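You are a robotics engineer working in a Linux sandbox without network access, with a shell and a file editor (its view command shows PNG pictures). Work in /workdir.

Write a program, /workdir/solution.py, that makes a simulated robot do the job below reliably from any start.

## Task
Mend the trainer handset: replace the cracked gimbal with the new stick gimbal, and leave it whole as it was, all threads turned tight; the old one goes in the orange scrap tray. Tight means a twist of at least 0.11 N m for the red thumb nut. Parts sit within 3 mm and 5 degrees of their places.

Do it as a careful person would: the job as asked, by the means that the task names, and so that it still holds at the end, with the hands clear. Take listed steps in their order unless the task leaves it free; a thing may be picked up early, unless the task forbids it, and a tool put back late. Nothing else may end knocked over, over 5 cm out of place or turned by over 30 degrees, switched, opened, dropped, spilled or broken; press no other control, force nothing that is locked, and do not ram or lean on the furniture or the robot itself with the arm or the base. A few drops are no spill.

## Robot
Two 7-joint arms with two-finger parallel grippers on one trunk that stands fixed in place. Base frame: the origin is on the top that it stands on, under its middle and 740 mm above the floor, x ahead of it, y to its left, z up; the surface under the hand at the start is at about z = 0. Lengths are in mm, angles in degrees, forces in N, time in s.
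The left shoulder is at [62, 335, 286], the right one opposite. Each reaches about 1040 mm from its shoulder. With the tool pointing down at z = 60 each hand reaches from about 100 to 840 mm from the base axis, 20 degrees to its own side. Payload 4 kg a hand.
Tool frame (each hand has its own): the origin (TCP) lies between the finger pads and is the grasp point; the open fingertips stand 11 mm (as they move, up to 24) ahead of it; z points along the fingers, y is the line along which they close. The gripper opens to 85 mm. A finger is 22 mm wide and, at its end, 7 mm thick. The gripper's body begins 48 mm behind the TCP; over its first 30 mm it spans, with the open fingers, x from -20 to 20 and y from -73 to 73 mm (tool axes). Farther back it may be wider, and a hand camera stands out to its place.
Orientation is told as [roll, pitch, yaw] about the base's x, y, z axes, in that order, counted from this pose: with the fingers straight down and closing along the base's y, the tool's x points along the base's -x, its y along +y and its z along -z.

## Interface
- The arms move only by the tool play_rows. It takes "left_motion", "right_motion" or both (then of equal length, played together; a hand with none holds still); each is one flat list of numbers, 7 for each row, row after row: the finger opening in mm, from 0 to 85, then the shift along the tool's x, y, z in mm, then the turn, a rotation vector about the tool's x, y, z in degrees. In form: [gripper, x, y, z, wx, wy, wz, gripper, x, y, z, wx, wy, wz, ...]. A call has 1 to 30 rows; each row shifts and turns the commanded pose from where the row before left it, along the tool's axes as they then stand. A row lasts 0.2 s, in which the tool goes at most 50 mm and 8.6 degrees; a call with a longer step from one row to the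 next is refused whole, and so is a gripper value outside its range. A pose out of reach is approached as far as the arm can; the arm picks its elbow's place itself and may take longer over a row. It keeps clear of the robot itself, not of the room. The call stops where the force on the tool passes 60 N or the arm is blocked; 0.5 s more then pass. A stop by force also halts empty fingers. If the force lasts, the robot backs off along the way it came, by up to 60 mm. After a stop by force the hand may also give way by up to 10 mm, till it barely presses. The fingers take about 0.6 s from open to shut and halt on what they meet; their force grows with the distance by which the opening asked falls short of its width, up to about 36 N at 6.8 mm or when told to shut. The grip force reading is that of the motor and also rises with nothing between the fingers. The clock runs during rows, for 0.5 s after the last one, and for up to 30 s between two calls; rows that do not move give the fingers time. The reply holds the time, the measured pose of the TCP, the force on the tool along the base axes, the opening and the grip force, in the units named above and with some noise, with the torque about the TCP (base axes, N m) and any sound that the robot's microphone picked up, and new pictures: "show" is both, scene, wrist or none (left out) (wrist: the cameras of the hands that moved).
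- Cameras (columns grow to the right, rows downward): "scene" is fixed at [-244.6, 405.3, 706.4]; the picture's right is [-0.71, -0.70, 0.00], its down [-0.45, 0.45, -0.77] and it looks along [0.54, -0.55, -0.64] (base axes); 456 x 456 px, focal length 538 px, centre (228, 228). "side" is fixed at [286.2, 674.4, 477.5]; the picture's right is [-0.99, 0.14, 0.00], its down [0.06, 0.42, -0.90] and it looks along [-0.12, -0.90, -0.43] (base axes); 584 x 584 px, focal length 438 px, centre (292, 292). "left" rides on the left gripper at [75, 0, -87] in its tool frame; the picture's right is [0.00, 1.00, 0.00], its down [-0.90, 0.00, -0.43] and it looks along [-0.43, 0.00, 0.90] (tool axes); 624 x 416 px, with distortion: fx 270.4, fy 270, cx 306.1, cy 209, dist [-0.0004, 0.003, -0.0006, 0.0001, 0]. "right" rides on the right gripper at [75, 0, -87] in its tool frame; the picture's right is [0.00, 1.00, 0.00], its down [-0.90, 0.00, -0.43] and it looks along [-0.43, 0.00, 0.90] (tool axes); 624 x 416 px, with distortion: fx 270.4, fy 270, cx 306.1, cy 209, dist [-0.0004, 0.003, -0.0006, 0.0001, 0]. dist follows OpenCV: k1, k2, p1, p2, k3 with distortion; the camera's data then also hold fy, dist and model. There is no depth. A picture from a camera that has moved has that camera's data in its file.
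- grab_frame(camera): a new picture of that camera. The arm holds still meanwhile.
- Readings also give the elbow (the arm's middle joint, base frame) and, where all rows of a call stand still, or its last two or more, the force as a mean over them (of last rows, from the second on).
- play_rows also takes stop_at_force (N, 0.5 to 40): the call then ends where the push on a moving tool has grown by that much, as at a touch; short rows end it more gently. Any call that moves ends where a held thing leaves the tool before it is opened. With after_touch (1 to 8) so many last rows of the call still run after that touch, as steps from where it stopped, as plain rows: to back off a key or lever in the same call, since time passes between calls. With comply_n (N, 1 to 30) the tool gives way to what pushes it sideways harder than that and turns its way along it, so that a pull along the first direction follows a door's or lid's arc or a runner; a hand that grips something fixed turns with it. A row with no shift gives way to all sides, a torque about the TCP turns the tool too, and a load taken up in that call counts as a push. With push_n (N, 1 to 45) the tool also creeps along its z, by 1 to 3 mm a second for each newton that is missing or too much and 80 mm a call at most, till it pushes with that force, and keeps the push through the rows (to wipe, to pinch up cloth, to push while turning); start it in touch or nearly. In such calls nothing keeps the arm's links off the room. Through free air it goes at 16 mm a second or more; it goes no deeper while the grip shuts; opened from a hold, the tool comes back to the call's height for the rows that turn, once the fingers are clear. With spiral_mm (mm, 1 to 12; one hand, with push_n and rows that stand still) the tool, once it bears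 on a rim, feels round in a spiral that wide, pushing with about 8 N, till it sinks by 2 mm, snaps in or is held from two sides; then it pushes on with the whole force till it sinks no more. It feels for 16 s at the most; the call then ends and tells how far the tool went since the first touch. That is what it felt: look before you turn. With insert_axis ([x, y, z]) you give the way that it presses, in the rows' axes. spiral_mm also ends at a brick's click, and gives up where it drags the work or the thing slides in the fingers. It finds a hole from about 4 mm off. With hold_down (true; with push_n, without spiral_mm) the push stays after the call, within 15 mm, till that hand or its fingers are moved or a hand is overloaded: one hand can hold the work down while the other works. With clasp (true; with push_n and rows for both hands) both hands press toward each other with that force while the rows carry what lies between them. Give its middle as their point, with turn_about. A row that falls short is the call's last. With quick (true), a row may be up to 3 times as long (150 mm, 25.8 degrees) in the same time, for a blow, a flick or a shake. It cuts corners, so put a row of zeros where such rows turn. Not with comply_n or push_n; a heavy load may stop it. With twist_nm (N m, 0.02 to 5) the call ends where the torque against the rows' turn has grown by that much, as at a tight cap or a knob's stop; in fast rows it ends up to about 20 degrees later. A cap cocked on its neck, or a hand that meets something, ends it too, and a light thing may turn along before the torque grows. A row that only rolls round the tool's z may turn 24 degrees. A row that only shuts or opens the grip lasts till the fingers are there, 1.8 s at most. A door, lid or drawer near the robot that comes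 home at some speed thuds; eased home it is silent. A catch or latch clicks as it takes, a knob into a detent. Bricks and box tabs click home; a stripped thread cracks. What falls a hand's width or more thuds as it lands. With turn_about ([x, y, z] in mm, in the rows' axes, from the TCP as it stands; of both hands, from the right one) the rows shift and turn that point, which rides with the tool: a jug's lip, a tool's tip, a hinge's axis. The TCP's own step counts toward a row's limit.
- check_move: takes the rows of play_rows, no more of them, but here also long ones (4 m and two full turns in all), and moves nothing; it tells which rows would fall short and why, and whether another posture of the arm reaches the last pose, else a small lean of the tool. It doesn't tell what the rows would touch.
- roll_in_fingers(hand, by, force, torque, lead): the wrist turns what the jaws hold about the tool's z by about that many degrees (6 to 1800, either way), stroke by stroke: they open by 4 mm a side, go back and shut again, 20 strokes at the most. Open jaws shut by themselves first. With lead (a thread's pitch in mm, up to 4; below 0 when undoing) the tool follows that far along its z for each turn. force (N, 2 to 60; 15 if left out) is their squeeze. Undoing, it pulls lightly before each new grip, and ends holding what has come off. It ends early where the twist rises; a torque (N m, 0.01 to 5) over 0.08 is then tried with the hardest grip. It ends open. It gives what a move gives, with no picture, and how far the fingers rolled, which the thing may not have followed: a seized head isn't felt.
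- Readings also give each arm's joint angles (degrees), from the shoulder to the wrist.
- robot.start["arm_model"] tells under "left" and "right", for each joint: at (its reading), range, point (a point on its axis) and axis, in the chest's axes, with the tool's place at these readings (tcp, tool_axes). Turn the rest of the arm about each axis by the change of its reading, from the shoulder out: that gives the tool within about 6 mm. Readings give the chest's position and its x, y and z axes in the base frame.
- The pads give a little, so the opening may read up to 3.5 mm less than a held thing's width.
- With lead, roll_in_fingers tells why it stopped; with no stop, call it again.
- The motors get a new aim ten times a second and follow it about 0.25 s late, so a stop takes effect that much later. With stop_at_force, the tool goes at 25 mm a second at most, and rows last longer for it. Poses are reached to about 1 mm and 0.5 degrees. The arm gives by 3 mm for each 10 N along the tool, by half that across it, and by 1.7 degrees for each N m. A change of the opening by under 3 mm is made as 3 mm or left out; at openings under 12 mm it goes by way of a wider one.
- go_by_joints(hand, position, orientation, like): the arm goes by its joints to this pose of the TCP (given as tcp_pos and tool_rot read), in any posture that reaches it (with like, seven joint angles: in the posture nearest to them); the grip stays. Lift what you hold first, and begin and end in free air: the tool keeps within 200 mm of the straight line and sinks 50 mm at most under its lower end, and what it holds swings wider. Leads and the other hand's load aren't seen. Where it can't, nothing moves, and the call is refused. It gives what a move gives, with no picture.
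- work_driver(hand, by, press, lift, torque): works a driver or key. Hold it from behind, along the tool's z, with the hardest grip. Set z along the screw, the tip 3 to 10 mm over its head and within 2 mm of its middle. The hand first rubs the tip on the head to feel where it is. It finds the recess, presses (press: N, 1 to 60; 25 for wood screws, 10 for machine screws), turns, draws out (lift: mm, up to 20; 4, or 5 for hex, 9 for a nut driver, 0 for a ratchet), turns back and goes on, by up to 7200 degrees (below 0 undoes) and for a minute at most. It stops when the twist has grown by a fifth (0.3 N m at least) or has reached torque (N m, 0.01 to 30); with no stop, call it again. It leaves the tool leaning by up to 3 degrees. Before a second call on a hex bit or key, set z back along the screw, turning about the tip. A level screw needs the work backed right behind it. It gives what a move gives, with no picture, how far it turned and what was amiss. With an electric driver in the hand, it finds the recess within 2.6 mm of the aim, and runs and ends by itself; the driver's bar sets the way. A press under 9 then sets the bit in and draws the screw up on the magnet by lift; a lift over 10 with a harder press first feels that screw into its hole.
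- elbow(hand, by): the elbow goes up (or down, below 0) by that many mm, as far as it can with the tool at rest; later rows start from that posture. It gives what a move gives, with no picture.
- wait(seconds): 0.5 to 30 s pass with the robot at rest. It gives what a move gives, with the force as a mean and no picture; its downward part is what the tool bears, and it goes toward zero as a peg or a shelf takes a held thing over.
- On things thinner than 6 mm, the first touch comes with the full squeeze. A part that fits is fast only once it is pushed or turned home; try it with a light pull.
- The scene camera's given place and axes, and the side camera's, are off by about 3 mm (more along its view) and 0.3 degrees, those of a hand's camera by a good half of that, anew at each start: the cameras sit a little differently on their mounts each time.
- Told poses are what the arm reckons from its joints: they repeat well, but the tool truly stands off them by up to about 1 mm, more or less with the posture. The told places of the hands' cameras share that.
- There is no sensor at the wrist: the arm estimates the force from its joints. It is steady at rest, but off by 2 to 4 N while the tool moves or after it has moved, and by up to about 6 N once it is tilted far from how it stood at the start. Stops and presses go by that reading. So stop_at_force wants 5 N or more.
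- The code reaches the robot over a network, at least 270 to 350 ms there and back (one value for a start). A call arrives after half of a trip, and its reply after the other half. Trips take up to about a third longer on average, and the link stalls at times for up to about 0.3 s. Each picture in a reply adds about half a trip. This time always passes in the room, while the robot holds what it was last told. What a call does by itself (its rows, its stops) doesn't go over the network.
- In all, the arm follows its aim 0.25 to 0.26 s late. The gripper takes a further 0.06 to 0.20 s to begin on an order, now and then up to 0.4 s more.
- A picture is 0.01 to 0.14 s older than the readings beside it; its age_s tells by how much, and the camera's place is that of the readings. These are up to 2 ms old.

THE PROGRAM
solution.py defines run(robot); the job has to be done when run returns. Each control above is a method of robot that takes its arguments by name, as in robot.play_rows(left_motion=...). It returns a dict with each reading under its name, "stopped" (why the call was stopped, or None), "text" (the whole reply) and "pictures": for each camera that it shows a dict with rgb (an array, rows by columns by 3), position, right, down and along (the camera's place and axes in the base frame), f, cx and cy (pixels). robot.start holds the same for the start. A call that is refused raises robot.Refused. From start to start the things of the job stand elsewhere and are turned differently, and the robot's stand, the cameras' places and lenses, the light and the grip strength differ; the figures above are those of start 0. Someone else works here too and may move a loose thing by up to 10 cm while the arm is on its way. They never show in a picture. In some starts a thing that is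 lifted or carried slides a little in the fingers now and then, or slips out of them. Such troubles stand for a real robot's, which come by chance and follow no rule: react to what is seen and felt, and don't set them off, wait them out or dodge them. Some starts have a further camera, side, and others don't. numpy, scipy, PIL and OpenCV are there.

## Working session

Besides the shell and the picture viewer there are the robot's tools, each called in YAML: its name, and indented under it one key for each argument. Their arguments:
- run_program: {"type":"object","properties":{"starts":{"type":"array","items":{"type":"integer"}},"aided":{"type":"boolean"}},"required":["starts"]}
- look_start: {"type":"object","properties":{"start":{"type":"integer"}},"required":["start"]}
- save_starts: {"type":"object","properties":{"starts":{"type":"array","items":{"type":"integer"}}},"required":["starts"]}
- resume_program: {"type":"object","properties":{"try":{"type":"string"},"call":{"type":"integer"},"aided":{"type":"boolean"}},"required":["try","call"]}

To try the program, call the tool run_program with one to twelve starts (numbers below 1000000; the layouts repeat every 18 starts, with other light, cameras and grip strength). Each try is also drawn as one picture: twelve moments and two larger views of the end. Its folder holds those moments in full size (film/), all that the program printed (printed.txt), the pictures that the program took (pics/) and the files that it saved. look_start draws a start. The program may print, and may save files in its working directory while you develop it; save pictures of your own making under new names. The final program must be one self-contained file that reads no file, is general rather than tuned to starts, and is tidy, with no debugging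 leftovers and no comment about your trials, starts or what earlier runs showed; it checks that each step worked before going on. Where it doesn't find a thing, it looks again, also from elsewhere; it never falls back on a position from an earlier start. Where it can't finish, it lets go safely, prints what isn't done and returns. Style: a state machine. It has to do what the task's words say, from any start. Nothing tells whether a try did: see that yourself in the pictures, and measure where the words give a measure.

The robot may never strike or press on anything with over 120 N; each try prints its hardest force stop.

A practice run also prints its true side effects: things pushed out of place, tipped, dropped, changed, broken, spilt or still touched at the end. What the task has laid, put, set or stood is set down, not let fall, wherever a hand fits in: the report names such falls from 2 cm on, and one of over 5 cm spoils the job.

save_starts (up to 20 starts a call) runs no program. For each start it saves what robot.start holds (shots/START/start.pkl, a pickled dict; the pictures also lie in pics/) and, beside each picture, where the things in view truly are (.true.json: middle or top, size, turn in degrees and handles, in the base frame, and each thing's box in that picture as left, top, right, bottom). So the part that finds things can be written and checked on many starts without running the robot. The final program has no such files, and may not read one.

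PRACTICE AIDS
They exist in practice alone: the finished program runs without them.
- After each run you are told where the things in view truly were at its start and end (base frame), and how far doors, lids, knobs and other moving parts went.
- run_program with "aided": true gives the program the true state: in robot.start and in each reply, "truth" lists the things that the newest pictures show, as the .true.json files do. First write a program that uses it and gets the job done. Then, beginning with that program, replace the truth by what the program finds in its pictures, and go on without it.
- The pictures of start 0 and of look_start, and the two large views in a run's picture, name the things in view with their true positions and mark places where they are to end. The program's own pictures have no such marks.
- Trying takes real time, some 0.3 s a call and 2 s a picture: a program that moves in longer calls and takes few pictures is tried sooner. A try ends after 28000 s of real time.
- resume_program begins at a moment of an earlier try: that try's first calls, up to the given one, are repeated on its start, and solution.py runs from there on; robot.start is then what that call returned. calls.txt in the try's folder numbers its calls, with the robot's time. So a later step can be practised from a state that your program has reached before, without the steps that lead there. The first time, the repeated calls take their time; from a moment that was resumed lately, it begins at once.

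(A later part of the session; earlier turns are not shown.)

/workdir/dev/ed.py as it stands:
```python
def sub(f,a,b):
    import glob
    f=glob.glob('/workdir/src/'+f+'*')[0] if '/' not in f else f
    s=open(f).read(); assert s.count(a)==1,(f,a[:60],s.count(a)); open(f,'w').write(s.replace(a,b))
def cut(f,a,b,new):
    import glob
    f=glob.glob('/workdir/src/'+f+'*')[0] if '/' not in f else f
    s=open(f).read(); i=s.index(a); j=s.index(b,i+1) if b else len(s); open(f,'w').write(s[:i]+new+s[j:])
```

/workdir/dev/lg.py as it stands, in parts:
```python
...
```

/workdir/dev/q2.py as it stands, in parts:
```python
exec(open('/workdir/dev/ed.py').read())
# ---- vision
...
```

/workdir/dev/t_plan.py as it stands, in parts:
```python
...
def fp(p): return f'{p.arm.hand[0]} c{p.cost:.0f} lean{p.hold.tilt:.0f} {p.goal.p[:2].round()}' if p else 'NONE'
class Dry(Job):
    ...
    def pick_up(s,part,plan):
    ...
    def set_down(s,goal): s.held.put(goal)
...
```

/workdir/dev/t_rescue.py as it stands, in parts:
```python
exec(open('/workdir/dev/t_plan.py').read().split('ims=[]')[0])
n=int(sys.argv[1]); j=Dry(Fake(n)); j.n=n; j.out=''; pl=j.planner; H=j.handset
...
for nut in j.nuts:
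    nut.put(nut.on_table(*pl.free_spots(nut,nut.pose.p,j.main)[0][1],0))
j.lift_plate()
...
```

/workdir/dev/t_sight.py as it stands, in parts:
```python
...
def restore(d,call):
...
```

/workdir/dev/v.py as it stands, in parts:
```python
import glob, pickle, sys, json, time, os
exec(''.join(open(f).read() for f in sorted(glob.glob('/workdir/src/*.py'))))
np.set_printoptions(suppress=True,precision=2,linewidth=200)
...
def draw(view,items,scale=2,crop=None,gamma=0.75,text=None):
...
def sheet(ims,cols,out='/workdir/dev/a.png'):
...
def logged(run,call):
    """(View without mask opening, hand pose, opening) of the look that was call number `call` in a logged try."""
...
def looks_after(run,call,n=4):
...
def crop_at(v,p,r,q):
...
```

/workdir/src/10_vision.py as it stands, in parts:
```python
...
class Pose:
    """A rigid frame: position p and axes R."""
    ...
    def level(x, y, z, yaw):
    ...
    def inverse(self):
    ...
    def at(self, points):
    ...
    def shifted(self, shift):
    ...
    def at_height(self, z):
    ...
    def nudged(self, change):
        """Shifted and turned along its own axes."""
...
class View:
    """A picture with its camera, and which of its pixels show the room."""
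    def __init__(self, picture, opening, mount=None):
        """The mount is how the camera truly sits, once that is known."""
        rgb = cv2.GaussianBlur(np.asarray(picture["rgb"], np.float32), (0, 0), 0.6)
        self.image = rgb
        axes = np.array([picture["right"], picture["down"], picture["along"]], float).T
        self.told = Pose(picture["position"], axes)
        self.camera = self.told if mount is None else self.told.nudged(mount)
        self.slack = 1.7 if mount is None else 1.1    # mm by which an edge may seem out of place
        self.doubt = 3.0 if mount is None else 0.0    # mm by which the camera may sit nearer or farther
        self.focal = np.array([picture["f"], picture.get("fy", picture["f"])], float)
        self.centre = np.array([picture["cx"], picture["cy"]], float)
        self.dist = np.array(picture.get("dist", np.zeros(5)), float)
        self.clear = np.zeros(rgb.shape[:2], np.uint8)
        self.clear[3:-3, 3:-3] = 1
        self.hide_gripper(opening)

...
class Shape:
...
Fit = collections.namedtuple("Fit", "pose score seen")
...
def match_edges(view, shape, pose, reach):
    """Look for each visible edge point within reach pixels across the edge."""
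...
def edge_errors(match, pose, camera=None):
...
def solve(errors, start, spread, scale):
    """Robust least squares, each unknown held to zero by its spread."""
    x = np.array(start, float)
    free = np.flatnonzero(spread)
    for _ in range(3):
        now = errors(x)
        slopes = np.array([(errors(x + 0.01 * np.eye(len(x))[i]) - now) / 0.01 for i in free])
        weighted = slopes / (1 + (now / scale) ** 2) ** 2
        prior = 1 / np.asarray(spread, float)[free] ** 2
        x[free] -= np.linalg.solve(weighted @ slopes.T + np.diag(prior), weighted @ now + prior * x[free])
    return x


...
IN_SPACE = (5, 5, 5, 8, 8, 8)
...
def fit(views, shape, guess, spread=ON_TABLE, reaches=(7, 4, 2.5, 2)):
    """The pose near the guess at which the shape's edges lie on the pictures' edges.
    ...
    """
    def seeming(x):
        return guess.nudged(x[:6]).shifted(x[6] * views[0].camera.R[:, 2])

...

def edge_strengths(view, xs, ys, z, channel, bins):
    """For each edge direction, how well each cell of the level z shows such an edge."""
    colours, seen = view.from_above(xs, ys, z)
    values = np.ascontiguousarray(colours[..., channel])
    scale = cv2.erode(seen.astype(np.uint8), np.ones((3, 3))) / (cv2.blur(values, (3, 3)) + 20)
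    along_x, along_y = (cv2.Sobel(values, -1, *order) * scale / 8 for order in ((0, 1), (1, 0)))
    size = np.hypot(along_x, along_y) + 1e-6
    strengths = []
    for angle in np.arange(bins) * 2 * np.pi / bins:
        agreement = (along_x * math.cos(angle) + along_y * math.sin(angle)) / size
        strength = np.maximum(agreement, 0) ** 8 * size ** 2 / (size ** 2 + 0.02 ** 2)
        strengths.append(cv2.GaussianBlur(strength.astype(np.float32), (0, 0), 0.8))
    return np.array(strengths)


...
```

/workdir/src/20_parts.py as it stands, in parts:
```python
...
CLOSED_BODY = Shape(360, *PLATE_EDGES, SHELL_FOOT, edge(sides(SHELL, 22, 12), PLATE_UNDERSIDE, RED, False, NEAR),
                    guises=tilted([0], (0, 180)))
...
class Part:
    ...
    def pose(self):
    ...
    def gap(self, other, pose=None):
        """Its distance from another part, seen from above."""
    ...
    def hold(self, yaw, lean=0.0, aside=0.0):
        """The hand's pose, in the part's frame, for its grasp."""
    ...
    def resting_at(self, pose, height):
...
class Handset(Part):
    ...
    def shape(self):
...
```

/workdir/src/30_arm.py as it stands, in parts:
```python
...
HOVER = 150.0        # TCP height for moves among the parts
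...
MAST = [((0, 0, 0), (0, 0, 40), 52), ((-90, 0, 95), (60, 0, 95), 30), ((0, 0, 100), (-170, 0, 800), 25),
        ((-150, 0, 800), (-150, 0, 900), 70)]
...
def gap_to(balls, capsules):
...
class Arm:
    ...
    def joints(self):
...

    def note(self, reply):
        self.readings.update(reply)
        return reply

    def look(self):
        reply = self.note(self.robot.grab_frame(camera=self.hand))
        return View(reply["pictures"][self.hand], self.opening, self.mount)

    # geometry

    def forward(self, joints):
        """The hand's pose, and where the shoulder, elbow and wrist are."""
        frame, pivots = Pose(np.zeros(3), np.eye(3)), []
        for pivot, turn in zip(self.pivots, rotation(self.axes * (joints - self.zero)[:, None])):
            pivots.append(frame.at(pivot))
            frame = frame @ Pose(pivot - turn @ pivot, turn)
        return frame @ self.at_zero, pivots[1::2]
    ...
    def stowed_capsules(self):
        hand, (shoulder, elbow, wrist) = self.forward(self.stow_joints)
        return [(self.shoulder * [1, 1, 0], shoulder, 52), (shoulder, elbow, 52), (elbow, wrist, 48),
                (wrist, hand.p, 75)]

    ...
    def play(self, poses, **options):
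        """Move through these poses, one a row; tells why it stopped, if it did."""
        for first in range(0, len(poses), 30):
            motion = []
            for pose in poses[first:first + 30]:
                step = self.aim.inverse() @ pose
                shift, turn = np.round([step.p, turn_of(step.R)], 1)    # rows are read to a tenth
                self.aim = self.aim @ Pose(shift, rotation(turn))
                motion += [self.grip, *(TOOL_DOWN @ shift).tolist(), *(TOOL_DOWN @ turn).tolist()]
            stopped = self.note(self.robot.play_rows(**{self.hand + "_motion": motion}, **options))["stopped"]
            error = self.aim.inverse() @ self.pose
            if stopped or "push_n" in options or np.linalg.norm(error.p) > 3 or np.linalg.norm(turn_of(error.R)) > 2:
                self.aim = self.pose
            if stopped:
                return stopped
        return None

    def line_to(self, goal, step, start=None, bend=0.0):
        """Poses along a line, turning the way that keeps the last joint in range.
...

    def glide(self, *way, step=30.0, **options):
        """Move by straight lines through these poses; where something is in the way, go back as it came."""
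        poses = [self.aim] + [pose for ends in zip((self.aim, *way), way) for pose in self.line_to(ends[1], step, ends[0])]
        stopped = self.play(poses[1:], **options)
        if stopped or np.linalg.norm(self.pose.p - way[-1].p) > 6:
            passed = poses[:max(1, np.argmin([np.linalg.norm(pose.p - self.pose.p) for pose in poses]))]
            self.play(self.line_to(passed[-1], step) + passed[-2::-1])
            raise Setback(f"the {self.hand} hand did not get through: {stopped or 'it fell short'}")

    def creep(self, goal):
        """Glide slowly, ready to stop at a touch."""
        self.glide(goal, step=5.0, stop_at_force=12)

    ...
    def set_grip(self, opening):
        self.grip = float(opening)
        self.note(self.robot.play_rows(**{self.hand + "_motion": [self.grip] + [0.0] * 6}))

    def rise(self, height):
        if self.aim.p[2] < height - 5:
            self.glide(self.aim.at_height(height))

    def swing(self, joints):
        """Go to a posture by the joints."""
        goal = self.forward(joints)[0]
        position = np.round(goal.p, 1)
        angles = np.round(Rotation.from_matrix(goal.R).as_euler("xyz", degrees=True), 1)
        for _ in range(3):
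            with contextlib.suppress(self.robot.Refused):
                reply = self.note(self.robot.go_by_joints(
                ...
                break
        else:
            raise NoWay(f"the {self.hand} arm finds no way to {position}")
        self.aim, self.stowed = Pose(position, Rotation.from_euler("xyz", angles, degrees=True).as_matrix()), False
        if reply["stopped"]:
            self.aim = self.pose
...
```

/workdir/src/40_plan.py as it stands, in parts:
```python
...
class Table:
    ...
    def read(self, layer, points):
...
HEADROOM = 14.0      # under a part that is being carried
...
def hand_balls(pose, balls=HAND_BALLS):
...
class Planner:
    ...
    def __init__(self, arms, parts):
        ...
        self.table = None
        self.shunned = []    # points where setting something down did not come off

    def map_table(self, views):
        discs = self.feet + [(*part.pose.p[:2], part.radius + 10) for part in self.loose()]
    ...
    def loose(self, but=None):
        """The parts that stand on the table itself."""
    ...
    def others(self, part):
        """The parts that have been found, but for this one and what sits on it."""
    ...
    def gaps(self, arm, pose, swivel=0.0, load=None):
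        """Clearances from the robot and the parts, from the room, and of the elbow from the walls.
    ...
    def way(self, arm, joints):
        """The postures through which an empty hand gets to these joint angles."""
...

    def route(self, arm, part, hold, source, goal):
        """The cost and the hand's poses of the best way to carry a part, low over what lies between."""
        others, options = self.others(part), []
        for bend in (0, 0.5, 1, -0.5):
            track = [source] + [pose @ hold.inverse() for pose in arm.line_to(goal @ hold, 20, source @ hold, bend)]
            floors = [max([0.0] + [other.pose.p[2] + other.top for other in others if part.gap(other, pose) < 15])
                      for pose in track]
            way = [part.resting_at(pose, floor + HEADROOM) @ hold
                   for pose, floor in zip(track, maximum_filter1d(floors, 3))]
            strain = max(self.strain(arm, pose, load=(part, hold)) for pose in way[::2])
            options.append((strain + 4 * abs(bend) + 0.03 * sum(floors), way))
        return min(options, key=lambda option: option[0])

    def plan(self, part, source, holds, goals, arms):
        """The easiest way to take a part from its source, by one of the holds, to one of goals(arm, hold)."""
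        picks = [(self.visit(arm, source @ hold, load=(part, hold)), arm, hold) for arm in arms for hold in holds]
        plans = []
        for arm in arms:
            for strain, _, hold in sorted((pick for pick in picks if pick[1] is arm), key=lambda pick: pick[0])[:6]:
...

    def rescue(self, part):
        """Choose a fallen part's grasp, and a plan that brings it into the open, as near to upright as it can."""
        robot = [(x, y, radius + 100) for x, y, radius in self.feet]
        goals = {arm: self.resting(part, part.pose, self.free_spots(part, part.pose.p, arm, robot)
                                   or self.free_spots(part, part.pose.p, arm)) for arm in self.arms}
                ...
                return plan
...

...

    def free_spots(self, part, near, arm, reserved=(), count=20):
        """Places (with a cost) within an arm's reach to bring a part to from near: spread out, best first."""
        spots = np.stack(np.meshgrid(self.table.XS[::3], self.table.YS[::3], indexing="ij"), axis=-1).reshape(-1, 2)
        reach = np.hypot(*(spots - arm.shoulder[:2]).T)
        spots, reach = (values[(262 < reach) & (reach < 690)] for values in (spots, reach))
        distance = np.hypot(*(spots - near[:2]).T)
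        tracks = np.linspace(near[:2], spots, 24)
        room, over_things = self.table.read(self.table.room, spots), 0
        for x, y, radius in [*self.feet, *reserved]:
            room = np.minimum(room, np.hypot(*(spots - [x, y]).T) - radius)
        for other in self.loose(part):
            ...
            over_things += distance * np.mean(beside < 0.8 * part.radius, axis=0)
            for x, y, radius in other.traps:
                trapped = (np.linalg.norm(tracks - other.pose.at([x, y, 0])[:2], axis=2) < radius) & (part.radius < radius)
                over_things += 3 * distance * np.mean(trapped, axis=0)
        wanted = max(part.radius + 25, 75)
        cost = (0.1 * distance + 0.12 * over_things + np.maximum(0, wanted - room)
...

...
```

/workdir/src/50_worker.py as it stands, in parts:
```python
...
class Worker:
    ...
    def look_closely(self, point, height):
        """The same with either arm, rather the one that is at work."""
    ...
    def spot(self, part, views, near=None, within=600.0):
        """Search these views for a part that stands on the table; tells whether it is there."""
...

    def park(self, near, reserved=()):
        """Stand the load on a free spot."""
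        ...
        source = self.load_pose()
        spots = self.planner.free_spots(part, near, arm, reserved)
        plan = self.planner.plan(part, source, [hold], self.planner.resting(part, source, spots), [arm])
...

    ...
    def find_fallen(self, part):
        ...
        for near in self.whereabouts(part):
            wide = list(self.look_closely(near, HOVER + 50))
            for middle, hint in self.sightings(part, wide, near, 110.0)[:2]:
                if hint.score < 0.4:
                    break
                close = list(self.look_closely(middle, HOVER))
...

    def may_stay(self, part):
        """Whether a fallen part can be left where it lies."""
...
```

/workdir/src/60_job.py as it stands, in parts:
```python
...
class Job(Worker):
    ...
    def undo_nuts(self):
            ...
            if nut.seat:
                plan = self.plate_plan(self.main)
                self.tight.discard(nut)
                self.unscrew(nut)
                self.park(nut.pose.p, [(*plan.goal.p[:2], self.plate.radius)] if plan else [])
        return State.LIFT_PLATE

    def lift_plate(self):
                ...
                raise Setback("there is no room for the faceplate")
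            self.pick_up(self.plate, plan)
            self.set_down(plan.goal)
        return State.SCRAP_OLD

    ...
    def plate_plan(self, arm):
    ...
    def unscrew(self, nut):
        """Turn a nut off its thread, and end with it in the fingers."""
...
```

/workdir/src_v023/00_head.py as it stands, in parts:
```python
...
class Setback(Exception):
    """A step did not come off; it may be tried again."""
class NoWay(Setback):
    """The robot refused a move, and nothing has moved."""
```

View /workdir/dev/a.png

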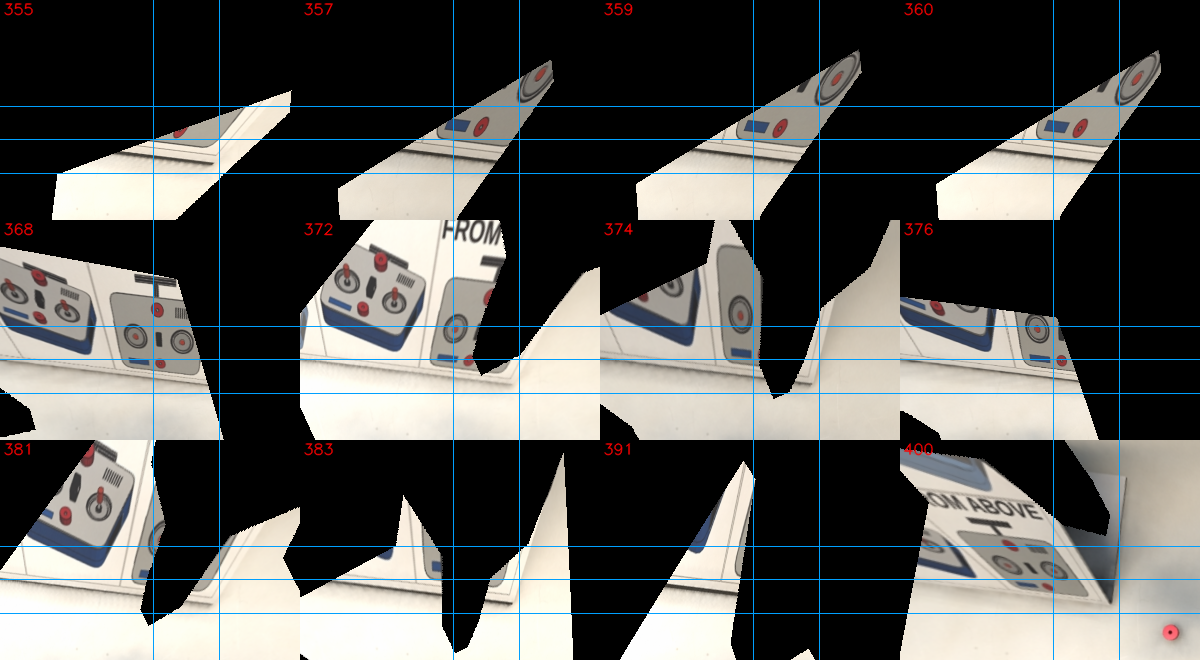

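```bash
cd /workdir && cat dev/t_plan.py; cat > /tmp/x.py <<'E'
exec(open('/workdir/dev/t_sight.py').read().split("if __name__")[0])
rows=[]
for d in sorted(glob.glob('/workdir/runs/02[1-4]_start*')):
    n=int(d.split('start')[1])
    try: j=restore(d,20)
    except Exception as e: continue
    st=pickle.loads(zlib.decompress(open(sorted(glob.glob(d+'/state_*.pkl'))[-1],'rb').read()))
    for a,s in zip(j.arms,st['arms']): a.stow_joints=np.array(s[3])
    L=open(d+'/log.txt').read().split('\n'); seen=set()
    for k,line in enumerate(L):
        m=re.match(r'\s*[\d.]+ c(\d+) +\. (\w+) (\w) \d+ .*?(\[[^\]]*,[^\]]*\]) (\[[^\]]*,[^\]]*\]) F .* w ([\d.-]+)',line)
        t=re.match(r'\s*[\d.]+ c(\d+) +travel (\w+) <([\d.-]+) ([\d.-]+) ([\d.-]+) y([\d.-]+)>',line)
        if m and int(m[1])>12:
            arm=j.arms[m[3]=='r']; pose=Pose(eval(m[4]),Rotation.from_euler('xyz',eval(m[5]),degrees=True).as_matrix()); bad='fell short' in L[k+1]; kind=m[2]
        elif t and any('finds no way' in x for x in L[k+1:k+3]):
            arm=j.arms[t[2]=='right']; pose=Pose.level(*map(float,t.groups()[2:6])); bad=True; kind='refused'; m=t
        else: continue
        key=(tuple(np.round(pose.p/4)),round(pose.yaw/5),bad)
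        if key in seen or pose.p[2]>400: continue
        seen.add(key); other=j.arms[arm is j.arms[0]]; h=hand_balls(pose)
        g=gap_to(h,MAST),gap_to(h,other.stowed_capsules()),gap_to(h,j.planner.columns[arm])
        rows.append((min(g),bad,kind,os.path.basename(d),m[1],np.round(g),pose.p.round(),round(pose.yaw),round(pose.tilt)))
for r in rows:
    if r[1]: print('BAD',*r[2:])
for i,name in enumerate(('mast','other','own')):
    print(name); ok=sorted((r for r in rows if not r[1]),key=lambda r:r[5][i])
    for r in ok[:9]: print('  ',*r[2:])
E
python /tmp/x.py
```

```text
exec(open('/workdir/dev/v.py').read())
class Fake:
    def __init__(s,n): s.start=pickle.load(open(f'/workdir/shots/{n}/start.pkl','rb'))
def fp(p): return f'{p.arm.hand[0]} c{p.cost:.0f} lean{p.hold.tilt:.0f} {p.goal.p[:2].round()}' if p else 'NONE'
class Dry(Job):
    def look_round(s):
        s.overviews=[v for v in survey_views(s.n) if 'left' in v.name or 'right' in v.name]; s.planner.map_table(s.overviews)
        for a in s.arms: a.stowed=True
    def more_overviews(s,near): s.out+=f' MORE{len(s.planner.lookouts(near))}'; return iter(())
    def pick_up(s,part,plan):
        s.out+=f' | {part.name[:4]} '+fp(plan); s.held=part; part.put(part.pose)
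        for a in s.arms: a.stowed=a is not plan.arm
    def set_down(s,goal): s.held.put(goal)
ims=[]
for n in (list(map(int,sys.argv[1:])) or LAY):
    t0=time.time(); j=Dry(Fake(n)); j.n=n; j.out=str(n); pl=j.planner; H=j.handset
    try:
        j.survey(); j.out+=f' w{np.round([j.workload(a) for a in j.arms])}'
        j.make_room(); j.out+=f' main {j.main.hand} w{j.workload(j.main):.0f} y{wrap(H.pose.yaw-j.origin.yaw):.0f}'
        for a in j.arms: a.stowed=a is not j.main
        j.out+=' vp'+''.join(str(len(pl.viewpoints(a,q.pose.p,h))) for a,q,h in ((j.main,H,HOVER),(j.main,H,HOVER+25),(j.arms[0],j.tray,200),(j.arms[1],j.tray,200)))
        for nut in j.nuts:
            st=j.nut_stroke(nut,nut.pose); j.out+=f' {st.middle:.0f}/{st.half:.0f}'; hold=nut.pose.inverse()@j.at_nut(nut,st.middle); nut.put(nut.pose)
            res=[(*j.plate_plan(j.main).goal.p[:2],j.plate.radius)]
            p=pl.plan(nut,nut.pose,[hold],pl.resting(nut,nut.pose,pl.free_spots(nut,nut.pose.p,j.main,res)),[j.main]); j.out+=' c%.0f@'%p.cost+str((H.pose.inverse()@p.goal).p[:2].round()); nut.put(p.goal)
        j.lift_plate()
        old,new,tray=j.old,j.new,j.tray
        p=j.fetch(old,old.holds(LEANS),lambda *_:[(0, tray.pose @ Pose.level(0, 0, TRAY_FLOOR, yaw)) for yaw in range(0, 360, 45)],j.arms,j.main); old.put(tray.pose.inverse()@p.goal,tray)
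        p=j.fetch(new,new.holds(),lambda arm,hold:[(0, H.pose @ pocket(1, yaw - hold.yaw)) for yaw in (0, 180)],[j.main],j.main)
    except Setback as e: j.out+=' !! '+str(e)
    print(j.out,'%.0fs'%(time.time()-t0))
    tb=pl.table; im=np.dstack([(tb.room>0)*120+(tb.indoors>0)*50]*3).astype(np.uint8)
    for part,c in zip(pl.parts,((0,0,255),(255,255,255),(255,128,0),(0,0,0),(0,0,0),(0,255,0),(255,0,0),(255,0,0))):
        if part.place: cv2.polylines(im,[cv2.convexHull(np.array([tb.cell(q)[::-1] for q in part.pose.at(part.hull)]))],True,c,1)
    for d in pl.feet: cv2.circle(im,tb.cell(d)[::-1],9,(255,255,0),1)
    im=np.ascontiguousarray(im[::-1,::-1][30:-30,30:-30]); cv2.putText(im,str(n),(3,14),0,.5,(255,255,0)); ims.append(im)
sheet(ims,5)
BAD refused 023_start10 573 [100.   8. 400.] [  10. -185.  175.] 94 0
BAD play 023_start13 230 [ 89.   6. 390.] [ 62. 171.  47.] 123 19
BAD refused 023_start13 416 [156.  10. 411.] [115. 197. 125.] -96 0
BAD play 023_start8 651 [521. 559. 383.] [514. 374.  52.] 174 34
BAD play 023_start8 659 [529. 556. 400.] [532. 364.  55.] 174 35
BAD play 024_start13 791 [265. 181. 460.] [ 372. -157.   44.] -171 0
BAD play 024_start3 575 [190.  11. 449.] [156. 228. 125.] -90 0
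BAD play 024_start3 602 [191.  12. 448.] [156. 228. 129.] -90 0
mast
   play 023_start13 338 [  3.  81. 277.] [ 75. 148.  56.] -116 24
   play 023_start13 307 [  4. 100. 183.] [ 69. 153.  30.] -64 43
   play 024_start13 864 [  4. 178. 246.] [160. -16.  54.] 45 10
   play 024_start13 865 [  4. 178. 246.] [160. -17.  54.] 45 10
   play 023_start13 340 [  6.  74. 281.] [ 79. 155.  36.] -116 24
   play 024_start13 866 [  7. 180. 245.] [164. -15.  33.] 45 10
   play 024_start13 869 [  7. 180. 245.] [164. -16.  48.] 45 10
   play 023_start13 196 [  8. 144. 267.] [145.  41.  32.] -20 11
   play 023_start13 199 [  8. 144. 267.] [144.  41.  48.] -20 11
other
   go_b 022_start38 370 [195. -14. 263.] [218.  41. 370.] 97 0
   go_b 022_start47 375 [273. -14. 244.] [275. -80. 370.] 166 0
   go_b 024_start3 504 [194. -13. 259.] [217.  40. 370.] 87 0
   go_b 024_start12 1092 [214.  -0. 269.] [233.  49. 370.] 120 0
   play 023_start10 556 [158.   3. 456.] [ 197. -195.   62.] 68 21
   go_b 023_start13 226 [113.   3. 393.] [ 60. 174. 150.] 123 19
   play 023_start13 232 [111.   4. 390.] [ 62. 171. 150.] 123 19
   play 023_start13 228 [ 92.   5. 392.] [ 60. 174.  56.] 123 19
   go_b 023_start5 568 [319.   5. 587.] [ 176. -355.  175.] 139 0
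own
   go_b 024_start2 59 [170. 225.  28.] [123. 211. 225.] 132 0
   go_b 024_start2 57 [157. 226.  33.] [123. 211. 225.] 78 0
   go_b 024_start3 186 [129. 220.  33.] [100. 187. 174.] 91 0
   play 022_start39 358 [279. 423.  35.] [158. 347.  58.] -168 30
   play 022_start39 361 [279. 436.  35.] [158. 347.  36.] -168 30
   play 022_start39 364 [279. 427.  35.] [159. 347.  50.] -168 30
   play 024_start3 531 [279. 423.  35.] [158. 347.  36.] -168 30
   play 024_start3 534 [279. 413.  35.] [158. 347.  50.] -168 30
   go_b 022_start39 355 [292. 372.  36.] [159. 347. 150.] -168 30
```

```bash
cd /workdir && cp -r src src_v024 && cat > /tmp/e.py <<'E'
exec(open('/workdir/dev/ed.py').read())
# 1. shared mount error in fits
cut('10','    def seeming(x):','def edge_strengths','''    def seeming(x, view):
        return guess.nudged(x[:6]).shifted(view.doubt * view.camera.R @ x[6:])

    mount = np.array([0.7 * (len(views) > 1), 0.7 * (len(views) > 1), 1.0]) * any(view.doubt for view in views)
    change, spread = np.zeros(9), np.array([*spread[:5], spread[5] * (shape.period > 0), *mount])
    for reach in reaches:
        matches = [match_edges(view, shape, seeming(change, view), reach) for view in views]
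        change = solve(lambda x: np.concatenate([edge_errors(m, seeming(x, m.view)) for m in matches]),
                       change, spread, reach / 2)
    hits = visible = shown = 0
    for view in views:
        pose = seeming(change, view)
        scale = view.focal[0] / np.linalg.norm(view.camera.p - pose.p)
        tolerance = np.clip(view.slack * scale, 1.0, 1.45 * view.slack)
        match = match_edges(view, shape, pose, 2 if tolerance < 1.7 else 3)
        hits += np.sum(np.abs(edge_errors(match, pose)) < tolerance)
        visible, shown = visible + len(match.points), shown + match.shown
    return Fit(guess.nudged(change[:6]), hits / max(visible, 20), visible / max(shown, 1))


''')
sub('10',"# mm by which the camera may sit nearer or farther","# mm by which the camera may sit off its told place")
sub('50','''            wide = list(self.look_closely(near, HOVER + 50))
''','''            wide = list(self.look_closely(near, HOVER + 50))
            if not part.tumbles and self.spot(part, wide, near, 110.0) and self.may_stay(part):
                return wide
''')
# 2-4. moves
cut('30','    def note(self, reply):','    # geometry','''    def order(self, control, **arguments):
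        """Use one of the robot's controls, and keep its readings."""
        try:
            reply = control(**arguments)
        except self.robot.Refused as refusal:
            self.aim = self.pose
            raise NoWay(f"the {self.hand} arm can't do that: {refusal}") from refusal
        self.readings.update(reply)
        return reply

    def look(self):
        reply = self.order(self.robot.grab_frame, camera=self.hand)
        return View(reply["pictures"][self.hand], self.opening, self.mount)

''')
sub('30','''self.note(self.robot.play_rows(**{self.hand + "_motion": motion}, **options))["stopped"]''','''self.order(self.robot.play_rows, **{self.hand + "_motion": motion}, **options)["stopped"]''')
sub('30','''self.note(self.robot.play_rows(**{self.hand + "_motion": [self.grip] + [0.0] * 6}))''','''self.order(self.robot.play_rows, **{self.hand + "_motion": [self.grip] + [0.0] * 6})''')
cut('30','    def glide(','    def creep','''    def glide(self, *way, step=30.0, within=6.0, **options):
        """Move by straight lines through these poses; where something is in the way, go back as it came."""
        poses = [self.aim] + [pose for ends in zip((self.aim, *way), way) for pose in self.line_to(ends[1], step, ends[0])]
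        stopped = self.play(poses[1:], **options)
        if stopped and "left the tool" in stopped:
            raise Setback(f"something has slipped out of the {self.hand} hand")
        if stopped or np.linalg.norm(self.pose.p - way[-1].p) > within:
            passed = poses[:max(1, np.argmin([np.linalg.norm(pose.p - self.pose.p) for pose in poses]))]
            self.play(self.line_to(passed[-1], step) + passed[-2::-1])
            raise Setback(f"the {self.hand} hand did not get through: {stopped or 'it fell short'}")

''')
sub('30','self.glide(self.aim.at_height(height))','self.glide(self.aim.at_height(height), within=35.0)')
cut('30','        for _ in range(3):\n            with contextlib.suppress(self.robot.Refused)','        self.aim, self.stowed','''        for _ in range(3):
            with contextlib.suppress(NoWay):
                reply = self.order(self.robot.go_by_joints, hand=self.hand, position=position.tolist(),
                                   orientation=angles.tolist(), like=joints.tolist())
                break
        else:
            raise NoWay(f"the {self.hand} arm finds no way to {position}")
''')
sub('30','''[(self.shoulder * [1, 1, 0], shoulder, 52), (shoulder, elbow, 52), (elbow, wrist, 48),''','''[(self.shoulder * [1, 1, 0], shoulder, 62), (shoulder, elbow, 62), (elbow, wrist, 58),''')
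# 7. booked spot, wider choice of routes, traps
sub('40','''        self.shunned = []    # points where setting something down did not come off
''','''        self.shunned = []    # points where setting something down did not come off
        self.booked = {}     # for a part, the point that is kept free for it
''')
sub('40','''        for x, y, radius in [*self.feet, *reserved]:
''','''        booked = [(*point[:2], other.radius) for other, point in self.booked.items() if other is not part]
        for x, y, radius in [*((x, y, radius + berth) for x, y, radius in self.feet), *booked]:
''')
sub('40','def free_spots(self, part, near, arm, reserved=(), count=20):','def free_spots(self, part, near, arm, berth=0.0, count=20):')
sub('40','''        """Places (with a cost) within an arm's reach to bring a part to from near: spread out, best first."""''',
'''        """Places (with a cost) within an arm's reach to bring a part to from near: spread out, best first.

        The berth is the further distance that they keep from the robot's feet.
        """''')
sub('40','''        robot = [(x, y, radius + 100) for x, y, radius in self.feet]
''','')
sub('40','self.free_spots(part, part.pose.p, arm, robot)','self.free_spots(part, part.pose.p, arm, 100.0)')
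sub('50','def park(self, near, reserved=()):','def park(self, near):')
sub('50','self.planner.free_spots(part, near, arm, reserved)','self.planner.free_spots(part, near, arm)')
sub('60','''                plan = self.plate_plan(self.main)
                self.tight.discard(nut)
                self.unscrew(nut)
                self.park(nut.pose.p, [(*plan.goal.p[:2], self.plate.radius)] if plan else [])
''','''                plan = self.plate_plan(self.main)
                self.planner.booked = {self.plate: plan.goal.p} if plan else {}
                self.tight.discard(nut)
                self.unscrew(nut)
                self.park(nut.pose.p)
''')
sub('60','''            self.pick_up(self.plate, plan)
            self.set_down(plan.goal)
''','''            self.planner.booked = {}
            self.pick_up(self.plate, plan)
            self.set_down(plan.goal)
''')
sub('/workdir/dev/t_plan.py',"res=[(*j.plate_plan(j.main).goal.p[:2],j.plate.radius)]","pl.booked={j.plate:j.plate_plan(j.main).goal.p}")
sub('/workdir/dev/t_plan.py',"j.main,res)","j.main)")
E
python /tmp/e.py && (cd /workdir; sed -e 's#/workdir/src/#/workdir/src_v024/#' dev/v.py > /tmp/v24.py; sed -e 's#/workdir/dev/v.py#/tmp/v24.py#; s#pl.booked={j.plate:j.plate_plan(j.main).goal.p}#res=[(*j.plate_plan(j.main).goal.p[:2],j.plate.radius)]#; s#nut.pose.p,j.main)#nut.pose.p,j.main,res)#; s#^sheet.*##' dev/t_plan.py > /tmp/t_plan24.py; python /tmp/t_plan24.py > /tmp/p24.txt 2>&1 & python dev/t_plan.py > /tmp/p25.txt 2>&1; wait; cat /tmp/p25.txt; diff <(sed 's/ [0-9]*s$//' /tmp/p24.txt) <(sed 's/ [0-9]*s$//' /tmp/p25.txt) | grep '^<')
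```

```text
0 w[6. 9.] MORE6 main right w9 y0 vp4424 0/140 c68@[324. -20.] 0/140 c77@[ 30. 163.] | face r c72 lean0 [295. 175.] | crac r c31 lean0 [ 334. -306.] | new  r c84 lean10 [145.  70.] | new  r c46 lean0 [ 292. -110.] 15s
1 w[96. 98.] | hand r c35 lean0 [213. -29.] MORE8 main left w27 y0 vp4444 0/110 c72@[ 128. -156.] 0/140 c47@[155. 129.] | face l c126 lean0 [355. 280.] | crac l c21 lean0 [ 221. -293.] | new  l c31 lean0 [212. -76.] 13s
2 w[inf inf] | hand r c48 lean0 [257. 285.] MORE5 main right w18 y0 vp4440 0/140 c89@[-168.   33.] 0/140 c71@[-344.  259.] | face r c78 lean0 [235.  25.] | crac r c208 lean0 [115. 145.] | crac l c117 lean10 [ 45. 528.] | new  l c202 lean30 [ 85. 145.] | new  r c80 lean0 [223. 318.] 21s
3 w[inf 34.] MORE8 main right w34 y0 vp4444 -60/80 c70@[184.  49.] 0/140 c66@[134. 142.] | face r c125 lean0 [ 400. -155.] | crac r c122 lean0 [340.  70.] | crac l c45 lean0 [ 186. -193.] | new  l c237 lean30 [265. 325.] | new  r c54 lean0 [176. 125.] 21s
22 w[117. 104.] | hand l c35 lean0 [205.  43.] MORE8 main left w24 y0 vp4444 0/140 c89@[ 98. 154.] 0/140 c78@[ 268. -156.] | face l c125 lean0 [370. 385.] | crac l c21 lean0 [ 190. -168.] | new  r c64 lean0 [325. 190.] | new  l c59 lean0 [192.  -2.] 18s
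5 w[5. 7.] MORE8 main right w7 y0 vp4444 0/140 c74@[297.  93.] 0/140 c81@[388.  40.] | face r c82 lean0 [250. 265.] | crac r c26 lean0 [ 321. -225.] | new  r c59 lean0 [295. -34.] 11s
6 w[inf inf] | hand r c63 lean10 [ 313. -485.] MORE5 main right w29 y0 vp4404 0/100 c47@[175. -91.] 0/130 c74@[ 277. -117.] | face r c69 lean0 [ 415. -695.] | crac r c22 lean0 [ 483. -365.] | new  r c26 lean0 [ 358. -473.] 10s
7 w[inf inf] | hand r c34 lean0 [223.  -9.] MORE8 main right w19 y0 vp4444 0/130 c61@[-183.   33.] 0/140 c52@[-150.  135.] | face r c139 lean0 [ 550. -350.] | crac r c41 lean0 [ 297. -249.] | new  r c32 lean0 [260. -38.] 13s
8 w[8. 5.] MORE7 main right w5 y0 vp4444 0/140 c39@[   9. -166.] 0/140 c59@[-177.   39.] | face r c128 lean0 [ 520. -350.] | crac r c29 lean0 [ 251. -174.] | new  r c27 lean0 [255.  45.] 11s
9 w[7. 6.] MORE8 main left w7 y0 vp4444 0/140 c60@[184.  76.] 0/140 c65@[285. 119.] | face l c85 lean0 [325. 475.] | crac l c26 lean0 [ 222. -147.] | new  l c118 lean10 [205. -20.] | new  l c27 lean0 [312.  81.] 16s
10 w[8. 5.] MORE7 main left w8 y0 vp4424 0/140 c58@[179. -59.] 0/140 c62@[ 45. 180.] | face l c76 lean0 [340. 205.] | crac l c34 lean0 [ 252. -330.] | new  l c44 lean0 [244. -89.] 10s
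11 w[15. inf] MORE6 main left w15 y0 vp4404 0/110 c54@[ -24. -217.] 0/140 c72@[ 79. 177.] | face l c131 lean0 [340. 220.] | crac l c132 lean0 [340.  -5.] | crac r c57 lean0 [ 341. -345.] | new  l c52 lean0 [ 220. -194.] 18s
12 w[19.  5.] MORE5 main left w19 y0 vp4444 0/140 c67@[190.  59.] 0/140 c68@[-181.  208.] | face l c74 lean0 [355. 385.] | crac l c25 lean0 [ 151. -131.] | new  l c165 lean30 [265. 550.] | new  l c41 lean0 [268. 102.] 19s
13 w[6. 7.] MORE9 main left w6 y0 vp4444 0/140 c65@[  31. -158.] 0/140 c82@[-230.  267.] | face l c101 lean0 [ 385. -185.] | crac l c25 lean0 [ 186. -175.] | new  l c33 lean0 [316.  12.] 12s
14 w[97. 96.] | hand l c32 lean0 [212. -36.] MORE8 main right w27 y0 vp4404 0/130 c75@[-171.   20.] 0/140 c81@[-157.  -55.] | face r c153 lean0 [ 295. -515.] | crac r c24 lean0 [ 376. -309.] | new  r c49 lean0 [195. -79.] 13s
15 w[41. 58.] MORE8 main left w41 y0 vp4444 0/100 c51@[183.  -6.] 0/140 c75@[ 191. -106.] | face l c93 lean0 [340. 190.] | crac l c22 lean0 [ 411. -117.] | new  l c78 lean0 [219. -72.] 11s
16 w[ 9. 83.] MORE6 main left w9 y0 vp4442 0/140 c32@[-106. -161.] 0/140 c68@[-185.  -78.] | face l c70 lean0 [445. 145.] | crac r c62 lean0 [256. 337.] | new  r c115 lean0 [295. 190.] | new  l c54 lean0 [281.  24.] 14s
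17 w[16. 24.] MORE6 main right w24 y0 vp4444 0/120 c75@[185.  41.] 0/140 c45@[-178.  118.] | face r c137 lean0 [ 445. -425.] | crac r c44 lean0 [ 299. -270.] | new  r c34 lean0 [233. -95.] 11s
< 1 w[96. 98.] | hand r c35 lean0 [213. -29.] MORE8 main left w27 y0 vp4444 0/110 c65@[ 144. -201.] 0/140 c47@[155. 129.] | face l c126 lean0 [355. 280.] | crac l c21 lean0 [ 221. -293.] | new  l c31 lean0 [212. -76.]
< 2 w[inf inf] | hand r c48 lean0 [257. 285.] MORE5 main right w15 y0 vp4440 0/140 c89@[-168.   33.] 0/140 c71@[-344.  259.] | face r c78 lean0 [235.  25.] | crac r c204 lean0 [115. 145.] | crac l c112 lean10 [ 45. 528.] | new  l c192 lean30 [ 85. 145.] | new  r c70 lean0 [223. 318.]
< 3 w[inf 14.] MORE8 main right w14 y0 vp4444 0/110 c66@[158. 119.] 0/140 c79@[ 99. 194.] | face r c143 lean0 [ 400. -155.] | crac r c111 lean0 [160. -50.] | crac l c35 lean0 [ 186. -193.] | new  l c235 lean30 [220. 340.] | new  r c56 lean0 [176. 125.]
< 5 w[5. 7.] MORE8 main right w7 y0 vp4444 0/140 c74@[297.  93.] 0/140 c81@[388.  40.] | face r c78 lean0 [250. 265.] | crac r c26 lean0 [ 321. -225.] | new  r c59 lean0 [295. -34.]
< 6 w[inf inf] | hand r c63 lean10 [ 313. -485.] MORE5 main right w29 y0 vp4404 0/100 c47@[175. -91.] 0/130 c74@[ 277. -117.] | face r c69 lean0 [ 415. -695.] | crac r c23 lean0 [ 482. -369.] | new  r c26 lean0 [ 358. -473.]
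< 14 w[97. 96.] | hand l c32 lean0 [212. -36.] MORE8 main right w27 y0 vp4404 0/130 c75@[-171.   20.] 0/140 c81@[-157.  -55.] | face r c153 lean0 [ 295. -515.] | crac r c24 lean0 [ 376. -309.] | new  r c39 lean0 [195. -79.]
< 15 w[41. 58.] MORE8 main left w41 y0 vp4444 0/100 c51@[183.  -6.] 0/140 c65@[ 191. -106.] | face l c93 lean0 [340. 190.] | crac l c22 lean0 [ 411. -117.] | new  l c78 lean0 [219. -72.]
```

```bash
cd /workdir && cat > /tmp/e.py <<'E'
exec(open('/workdir/dev/ed.py').read())
cut('40','        others, options = self.others(part), []','    def plan(','''        others, options = self.others(part), []
        for bend in (0, 0.5, -0.5, 1, -1.2, -2):
            if options and min(options)[0] < 4 * abs(bend) + (60 if bend < -1 else 0):
                break
            track = [source] + [pose @ hold.inverse() for pose in arm.line_to(goal @ hold, 20, source @ hold, bend)]
            floors = [max([0.0] + [other.pose.p[2] + other.top for other in others if part.gap(other, pose) < 15])
                      for pose in track]
            way = [part.resting_at(pose, floor + HEADROOM) @ hold
                   for pose, floor in zip(track, maximum_filter1d(floors, 3))]
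            strain = max(self.strain(arm, pose, load=(part, hold)) for pose in way[::2])
            trapped = self.trapped(part, np.array([pose.p for pose in track]))
            options.append((strain + 4 * abs(bend) + 0.03 * sum(floors) + 12 * trapped.sum(), bend, way))
        cost, _, way = min(options)
        return cost, way

''')
sub('40','''    def route(self''','''    def trapped(self, part, points):
        """Over which of these points a part that slipped would come to lie out of reach."""
        return sum((np.linalg.norm(points[..., :2] - other.pose.at([x, y, 0])[:2], axis=-1) < radius for other in self.loose(part)
                    for x, y, radius in other.traps if part.radius < radius), np.zeros(points.shape[:-1])) > 0

    def route(self''')
cut('40','            for x, y, radius in other.traps:\n                trapped','        wanted =','')
sub('40',"room, over_things = self.table.read(self.table.room, spots), 0","room, over_things = self.table.read(self.table.room, spots), 8 * distance * self.trapped(part, tracks).mean(axis=0)")
E
python /tmp/e.py; cat > /tmp/x.py <<'E'
src=open('/workdir/dev/t_plan.py').read()
src=src.replace("        s.out+=f' | {part.name[:4]} '+fp(plan);","""        w=s.planner.route(plan.arm,part,plan.hold,part.pose,plan.goal)[1]; g=np.min([s.planner.gaps(plan.arm,p,load=(part,plan.hold)) for p in w],axis=0)
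        s.out+=f' | {part.name[:4]} {plan.arm.hand[0]} c{plan.cost:.0f} {g.round().astype(int)}';""").replace("j.out+=' c%.0f@'%p.cost","j.out+=' T%d c%.0f@'%(pl.trapped(nut,np.array([q.p for q in pl.route(j.main,nut,hold,nut.pose,p.goal)[1]])).sum(),p.cost)")
exec(src)
E
python /tmp/x.py 0 1 2 3 22 5 6 7 8 > /tmp/a.txt & python /tmp/x.py 9 10 11 12 13 14 15 16 17 > /tmp/b.txt; wait; cat /tmp/a.txt /tmp/b.txt | sed -E 's/ +/ /g; s/MORE[0-9] //; s/vp[0-9]+ //'
```

```text
0 w[6. 9.] main right w9 y0 0/140 T0 c68@[324. -20.] 0/140 T0 c89@[ 381. -109.] | face r c72 [ 37 39 220] | crac r c31 [ 28 103 240] | new r c84 [ 29 128 160] | new r c46 [ 19 120 180] 15s
1 w[96. 98.] | hand r c35 [ 54 182 168] main left w27 y0 0/110 T0 c72@[ 128. -156.] 0/140 T0 c51@[155. 114.] | face l c126 [ 27 109 168] | crac l c21 [ 28 186 175] | new l c31 [ 28 137 175] 12s
2 w[inf inf] | hand r c48 [ 31 8 205] main right w18 y0 0/140 T0 c89@[-168. 33.] 0/140 T0 c87@[-344. 259.] | face r c78 [ 33 46 205] | crac r c208 [ 19 143 230] | crac l c117 [ 19 62 215] | new l c202 [ 17 80 235] | new r c80 [ 11 143 230] 22s
3 w[inf 34.] main right w34 y0 -60/80 T0 c70@[184. 49.] 0/140 T0 c68@[187. 130.] | face r c114 [ 25 13 166] | crac r c91 [ 19 49 157] | crac l c39 [ 28 49 175] | new l c237 [ 19 56 310] | new r c54 [ 40 138 157] 19s
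22 w[117. 104.] | hand l c35 [ 28 99 245] main left w24 y0 0/140 T0 c89@[ 98. 154.] 0/140 T0 c78@[ 268. -156.] | face l c125 [ 26 32 240] | crac l c21 [ 28 164 240] | new r c64 [ 57 52 290] | new l c59 [ 19 37 240] 17s
5 w[5. 7.] main right w7 y0 0/140 T0 c74@[297. 93.] 0/140 T0 c81@[388. 40.] | face r c82 [ 26 80 235] | crac r c26 [ 28 140 245] | new r c59 [ 15 130 165] 11s
6 w[inf inf] | hand r c63 [ 60 98 125] main right w29 y0 0/100 T0 c47@[175. -91.] 0/130 T0 c74@[ 277. -117.] | face r c69 [ 37 60 125] | crac r c22 [ 28 65 181] | new r c26 [ 28 28 181] 9s
7 w[inf inf] | hand r c34 [ 24 115 175] main right w19 y0 0/130 T0 c61@[-183. 33.] 0/140 T0 c55@[-152. 114.] | face r c127 [ 22 27 167] | crac r c41 [ 28 133 188] | new r c32 [ 19 165 189] 13s
8 w[8. 5.] main right w5 y0 0/140 T0 c39@[ 9. -166.] 0/140 T0 c59@[-177. 39.] | face r c120 [ 25 18 193] | crac r c29 [ 28 187 180] | new r c27 [ 28 202 185] 11s
9 w[7. 6.] main left w7 y0 0/140 T0 c60@[184. 76.] 0/140 T0 c65@[285. 119.] | face l c85 [ 37 14 235] | crac l c26 [ 28 100 220] | new l c118 [ 16 182 195] | new l c27 [ 28 100 210] 15s
10 w[8. 5.] main left w8 y0 0/140 T0 c58@[179. -59.] 0/140 T0 c71@[167. 28.] | face l c76 [ 37 43 235] | crac l c35 [ 28 180 225] | new l c44 [ 19 196 195] 10s
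11 w[15. inf] main left w15 y0 0/110 T0 c54@[ -24. -217.] 0/140 T0 c105@[ -28. -141.] | face l c131 [ 30 14 175] | crac l c92 [ 22 45 185] | crac r c38 [ 28 45 245] | new l c52 [ 40 149 170] 18s
12 w[19. 5.] main left w19 y0 0/140 T0 c67@[190. 59.] 0/140 T0 c68@[-381. 210.] | face l c74 [ 37 113 185] | crac l c25 [ 28 153 150] | new l c165 [ 15 68 165] | new l c41 [ 28 123 190] 17s
13 w[6. 7.] main left w6 y0 0/140 T0 c65@[ 31. -158.] 0/140 T0 c83@[-360. 150.] | face l c101 [ 37 46 210] | crac l c25 [ 28 162 172] | new l c33 [ 20 88 220] 11s
14 w[97. 96.] | hand l c32 [ 55 72 205] main right w27 y0 0/130 T0 c75@[-171. 20.] 0/140 T0 c81@[-157. -55.] | face r c153 [ 25 16 160] | crac r c24 [ 28 42 195] | new r c49 [ 28 151 175] 12s
15 w[41. 58.] main left w41 y0 0/100 T0 c51@[183. -6.] 0/140 T0 c75@[ 191. -106.] | face l c93 [ 20 43 158] | crac l c22 [ 28 53 171] | new l c78 [ 15 8 171] 10s
16 w[ 9. 83.] main left w9 y0 0/140 T0 c32@[-106. -161.] 0/140 T0 c68@[-185. -78.] | face l c70 [ 37 72 272] | crac r c62 [ 28 132 97] | new r c115 [ 31 77 160] | new l c54 [ 26 132 278] 13s
17 w[16. 24.] main right w24 y0 0/120 T0 c75@[185. 41.] 0/140 T0 c45@[-178. 118.] | face r c137 [ 25 88 155] | crac r c44 [ 28 145 175] | new r c34 [ 19 109 175] 10s
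```

```bash
cd /workdir && cat > /tmp/e.py <<'E'
exec(open('/workdir/dev/ed.py').read())
sub('40','''        for bend in (0, 0.5, -0.5, 1, -1.2, -2):
            if options and min(options)[0] < 4 * abs(bend) + (60 if bend < -1 else 0):
                break
''','''        for bend in (0, 0.5, 1, -0.5, -1, -2):
''')
cut('40','        return sum((np.linalg.norm(points','    def route(','''        trapped = np.zeros(points.shape[:-1], bool)
        for other in self.loose(part):
            for x, y, radius in other.traps:
                distance = np.linalg.norm(points[..., :2] - other.pose.at([x, y, 0])[:2], axis=-1)
                trapped |= (distance < radius) & (part.radius < radius)
        return trapped

''')
E
python /tmp/e.py; cat > /tmp/x.py <<'E'
exec(open('/workdir/dev/t_sight.py').read().split("if __name__")[0])
# handset after the slip
for calls in ((28,30,32,34),(36,38,41,43)):
    views=[logged('024_start2',c)[0] for c in calls]
    f=fit(views,CLOSED_BODY,Pose.level(259,287,0,136),IN_SPACE); print(f.pose.p,f.pose.tilt,f.score)
run='024_start15'
print(os.popen(f"python dev/lg.py {run} 700 720 'go_b|look|^c[0-9]+ [lr] 1' | cut -c1-170").read())
ims=[]
for c in looks_after(run,702,8):
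    v,p,w=logged(run,c); ims.append(draw(v,[],2,crop_at(v,[172,-36,42],75,70),text=str(c)))
sheet(ims,4)
E
python /tmp/x.py
```

```text
[257.13 287.08  -0.15] 0.0782413777193929 0.9936440677966102
[257.2  287.16  -0.13] 0.09029511457128857 0.9871794871794872
c700 l 1 [215.7 -75.5 102] [0 0.2 113] F [-0.6 1.7 -0.5] M 0.01 w 12.0
c701 l 2 [215.8 -75.3 150.2] [0 0.3 113] F [0.7 -0.3 -1.3] M 0.08 w 12.0
c701 retrieve new gimbal
c701 find_fallen new gimbal
c701 travel left <215.7 -75.6 225 y-29.0>
c703 l 1 [216 -75.5 224.8] [0 -0.1 -28.9] F [1.1 1 -1.6] M 0.07 w 84.8
c704 TRUE stick gimbal [172 -36 42] y113 t97
c704 travel left <215.7 -75.6 175 y62.0>
c706 travel left <215.7 -75.6 225 y160.0>
c708 travel left <215.7 -75.6 175 y-109.0>
c710 search DIAL within 110 <133.2 2.8 4.6 y0.1 t14.1> 0.27 <218.6 -67.8 22.9 y-136.8 t20.7> 0.21 <274.2 -68.1 17.5 y-172.4 t44.1> 0.14
c710 search TUMBLED_GIMBAL within 110 <206.3 -85.3 39 y32.4 t125.9> 0.47 <210.7 -83.8 44.6 y40.1 t150.3> 0.42 <261.8 -60.5 50.5 y34.3 t147.0> 0.41
c710 search TUMBLED_GIMBAL within 110 <216.1 -73 32.8 y91.1 t161.5> 0.46 <229.8 -75.2 37.8 y-78.3 t132.7> 0.46 <260.8 -67.5 39.4 y99.2 t172.5> 0.45
c710 travel left <215 -81 175 y-29.3>
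c712 travel left <215 -81 125 y61.7>
c714 travel left <215 -81 175 y159.7>
c715 l 1 [214.9 -80.7 150] [0 0 61.6] F [-1 -0.1 -3.4] M 0.04 w 84.8
c717 travel left <215 -81 125 y-109.3>
c719 search DIAL within 25 <215.6 -75.8 7.1 y81.9 t25.4> 0.23 <218.6 -70.4 14.5 y-110.6 t21.8> 0.19
c719 search TUMBLED_GIMBAL within 25 <220.8 -97.6 17.5 y21.9 t39.9> 0.21 <228.1 -94.5 42.4 y110.9 t173.1> 0.19 <224.2 -95.8 33.3 y-155.5 t72.4> 0.19
c719 search TUMBLED_GIMBAL within 25 <215.8 -77.1 30.3 y-141.8 t163.7> 0.40 <223.4 -73.9 31.1 y156.5 t151.4> 0.39 <213.9 -72 33.3 y18.4 t154.8> 0.38
c719 travel left <256 -63.5 175 y-23.5>
c720 l 1 [214.9 -80.5 150.3] [0.2 0 -109.2] F [-1.4 -0.2 -0.6] M 0.02 w 84.8
```

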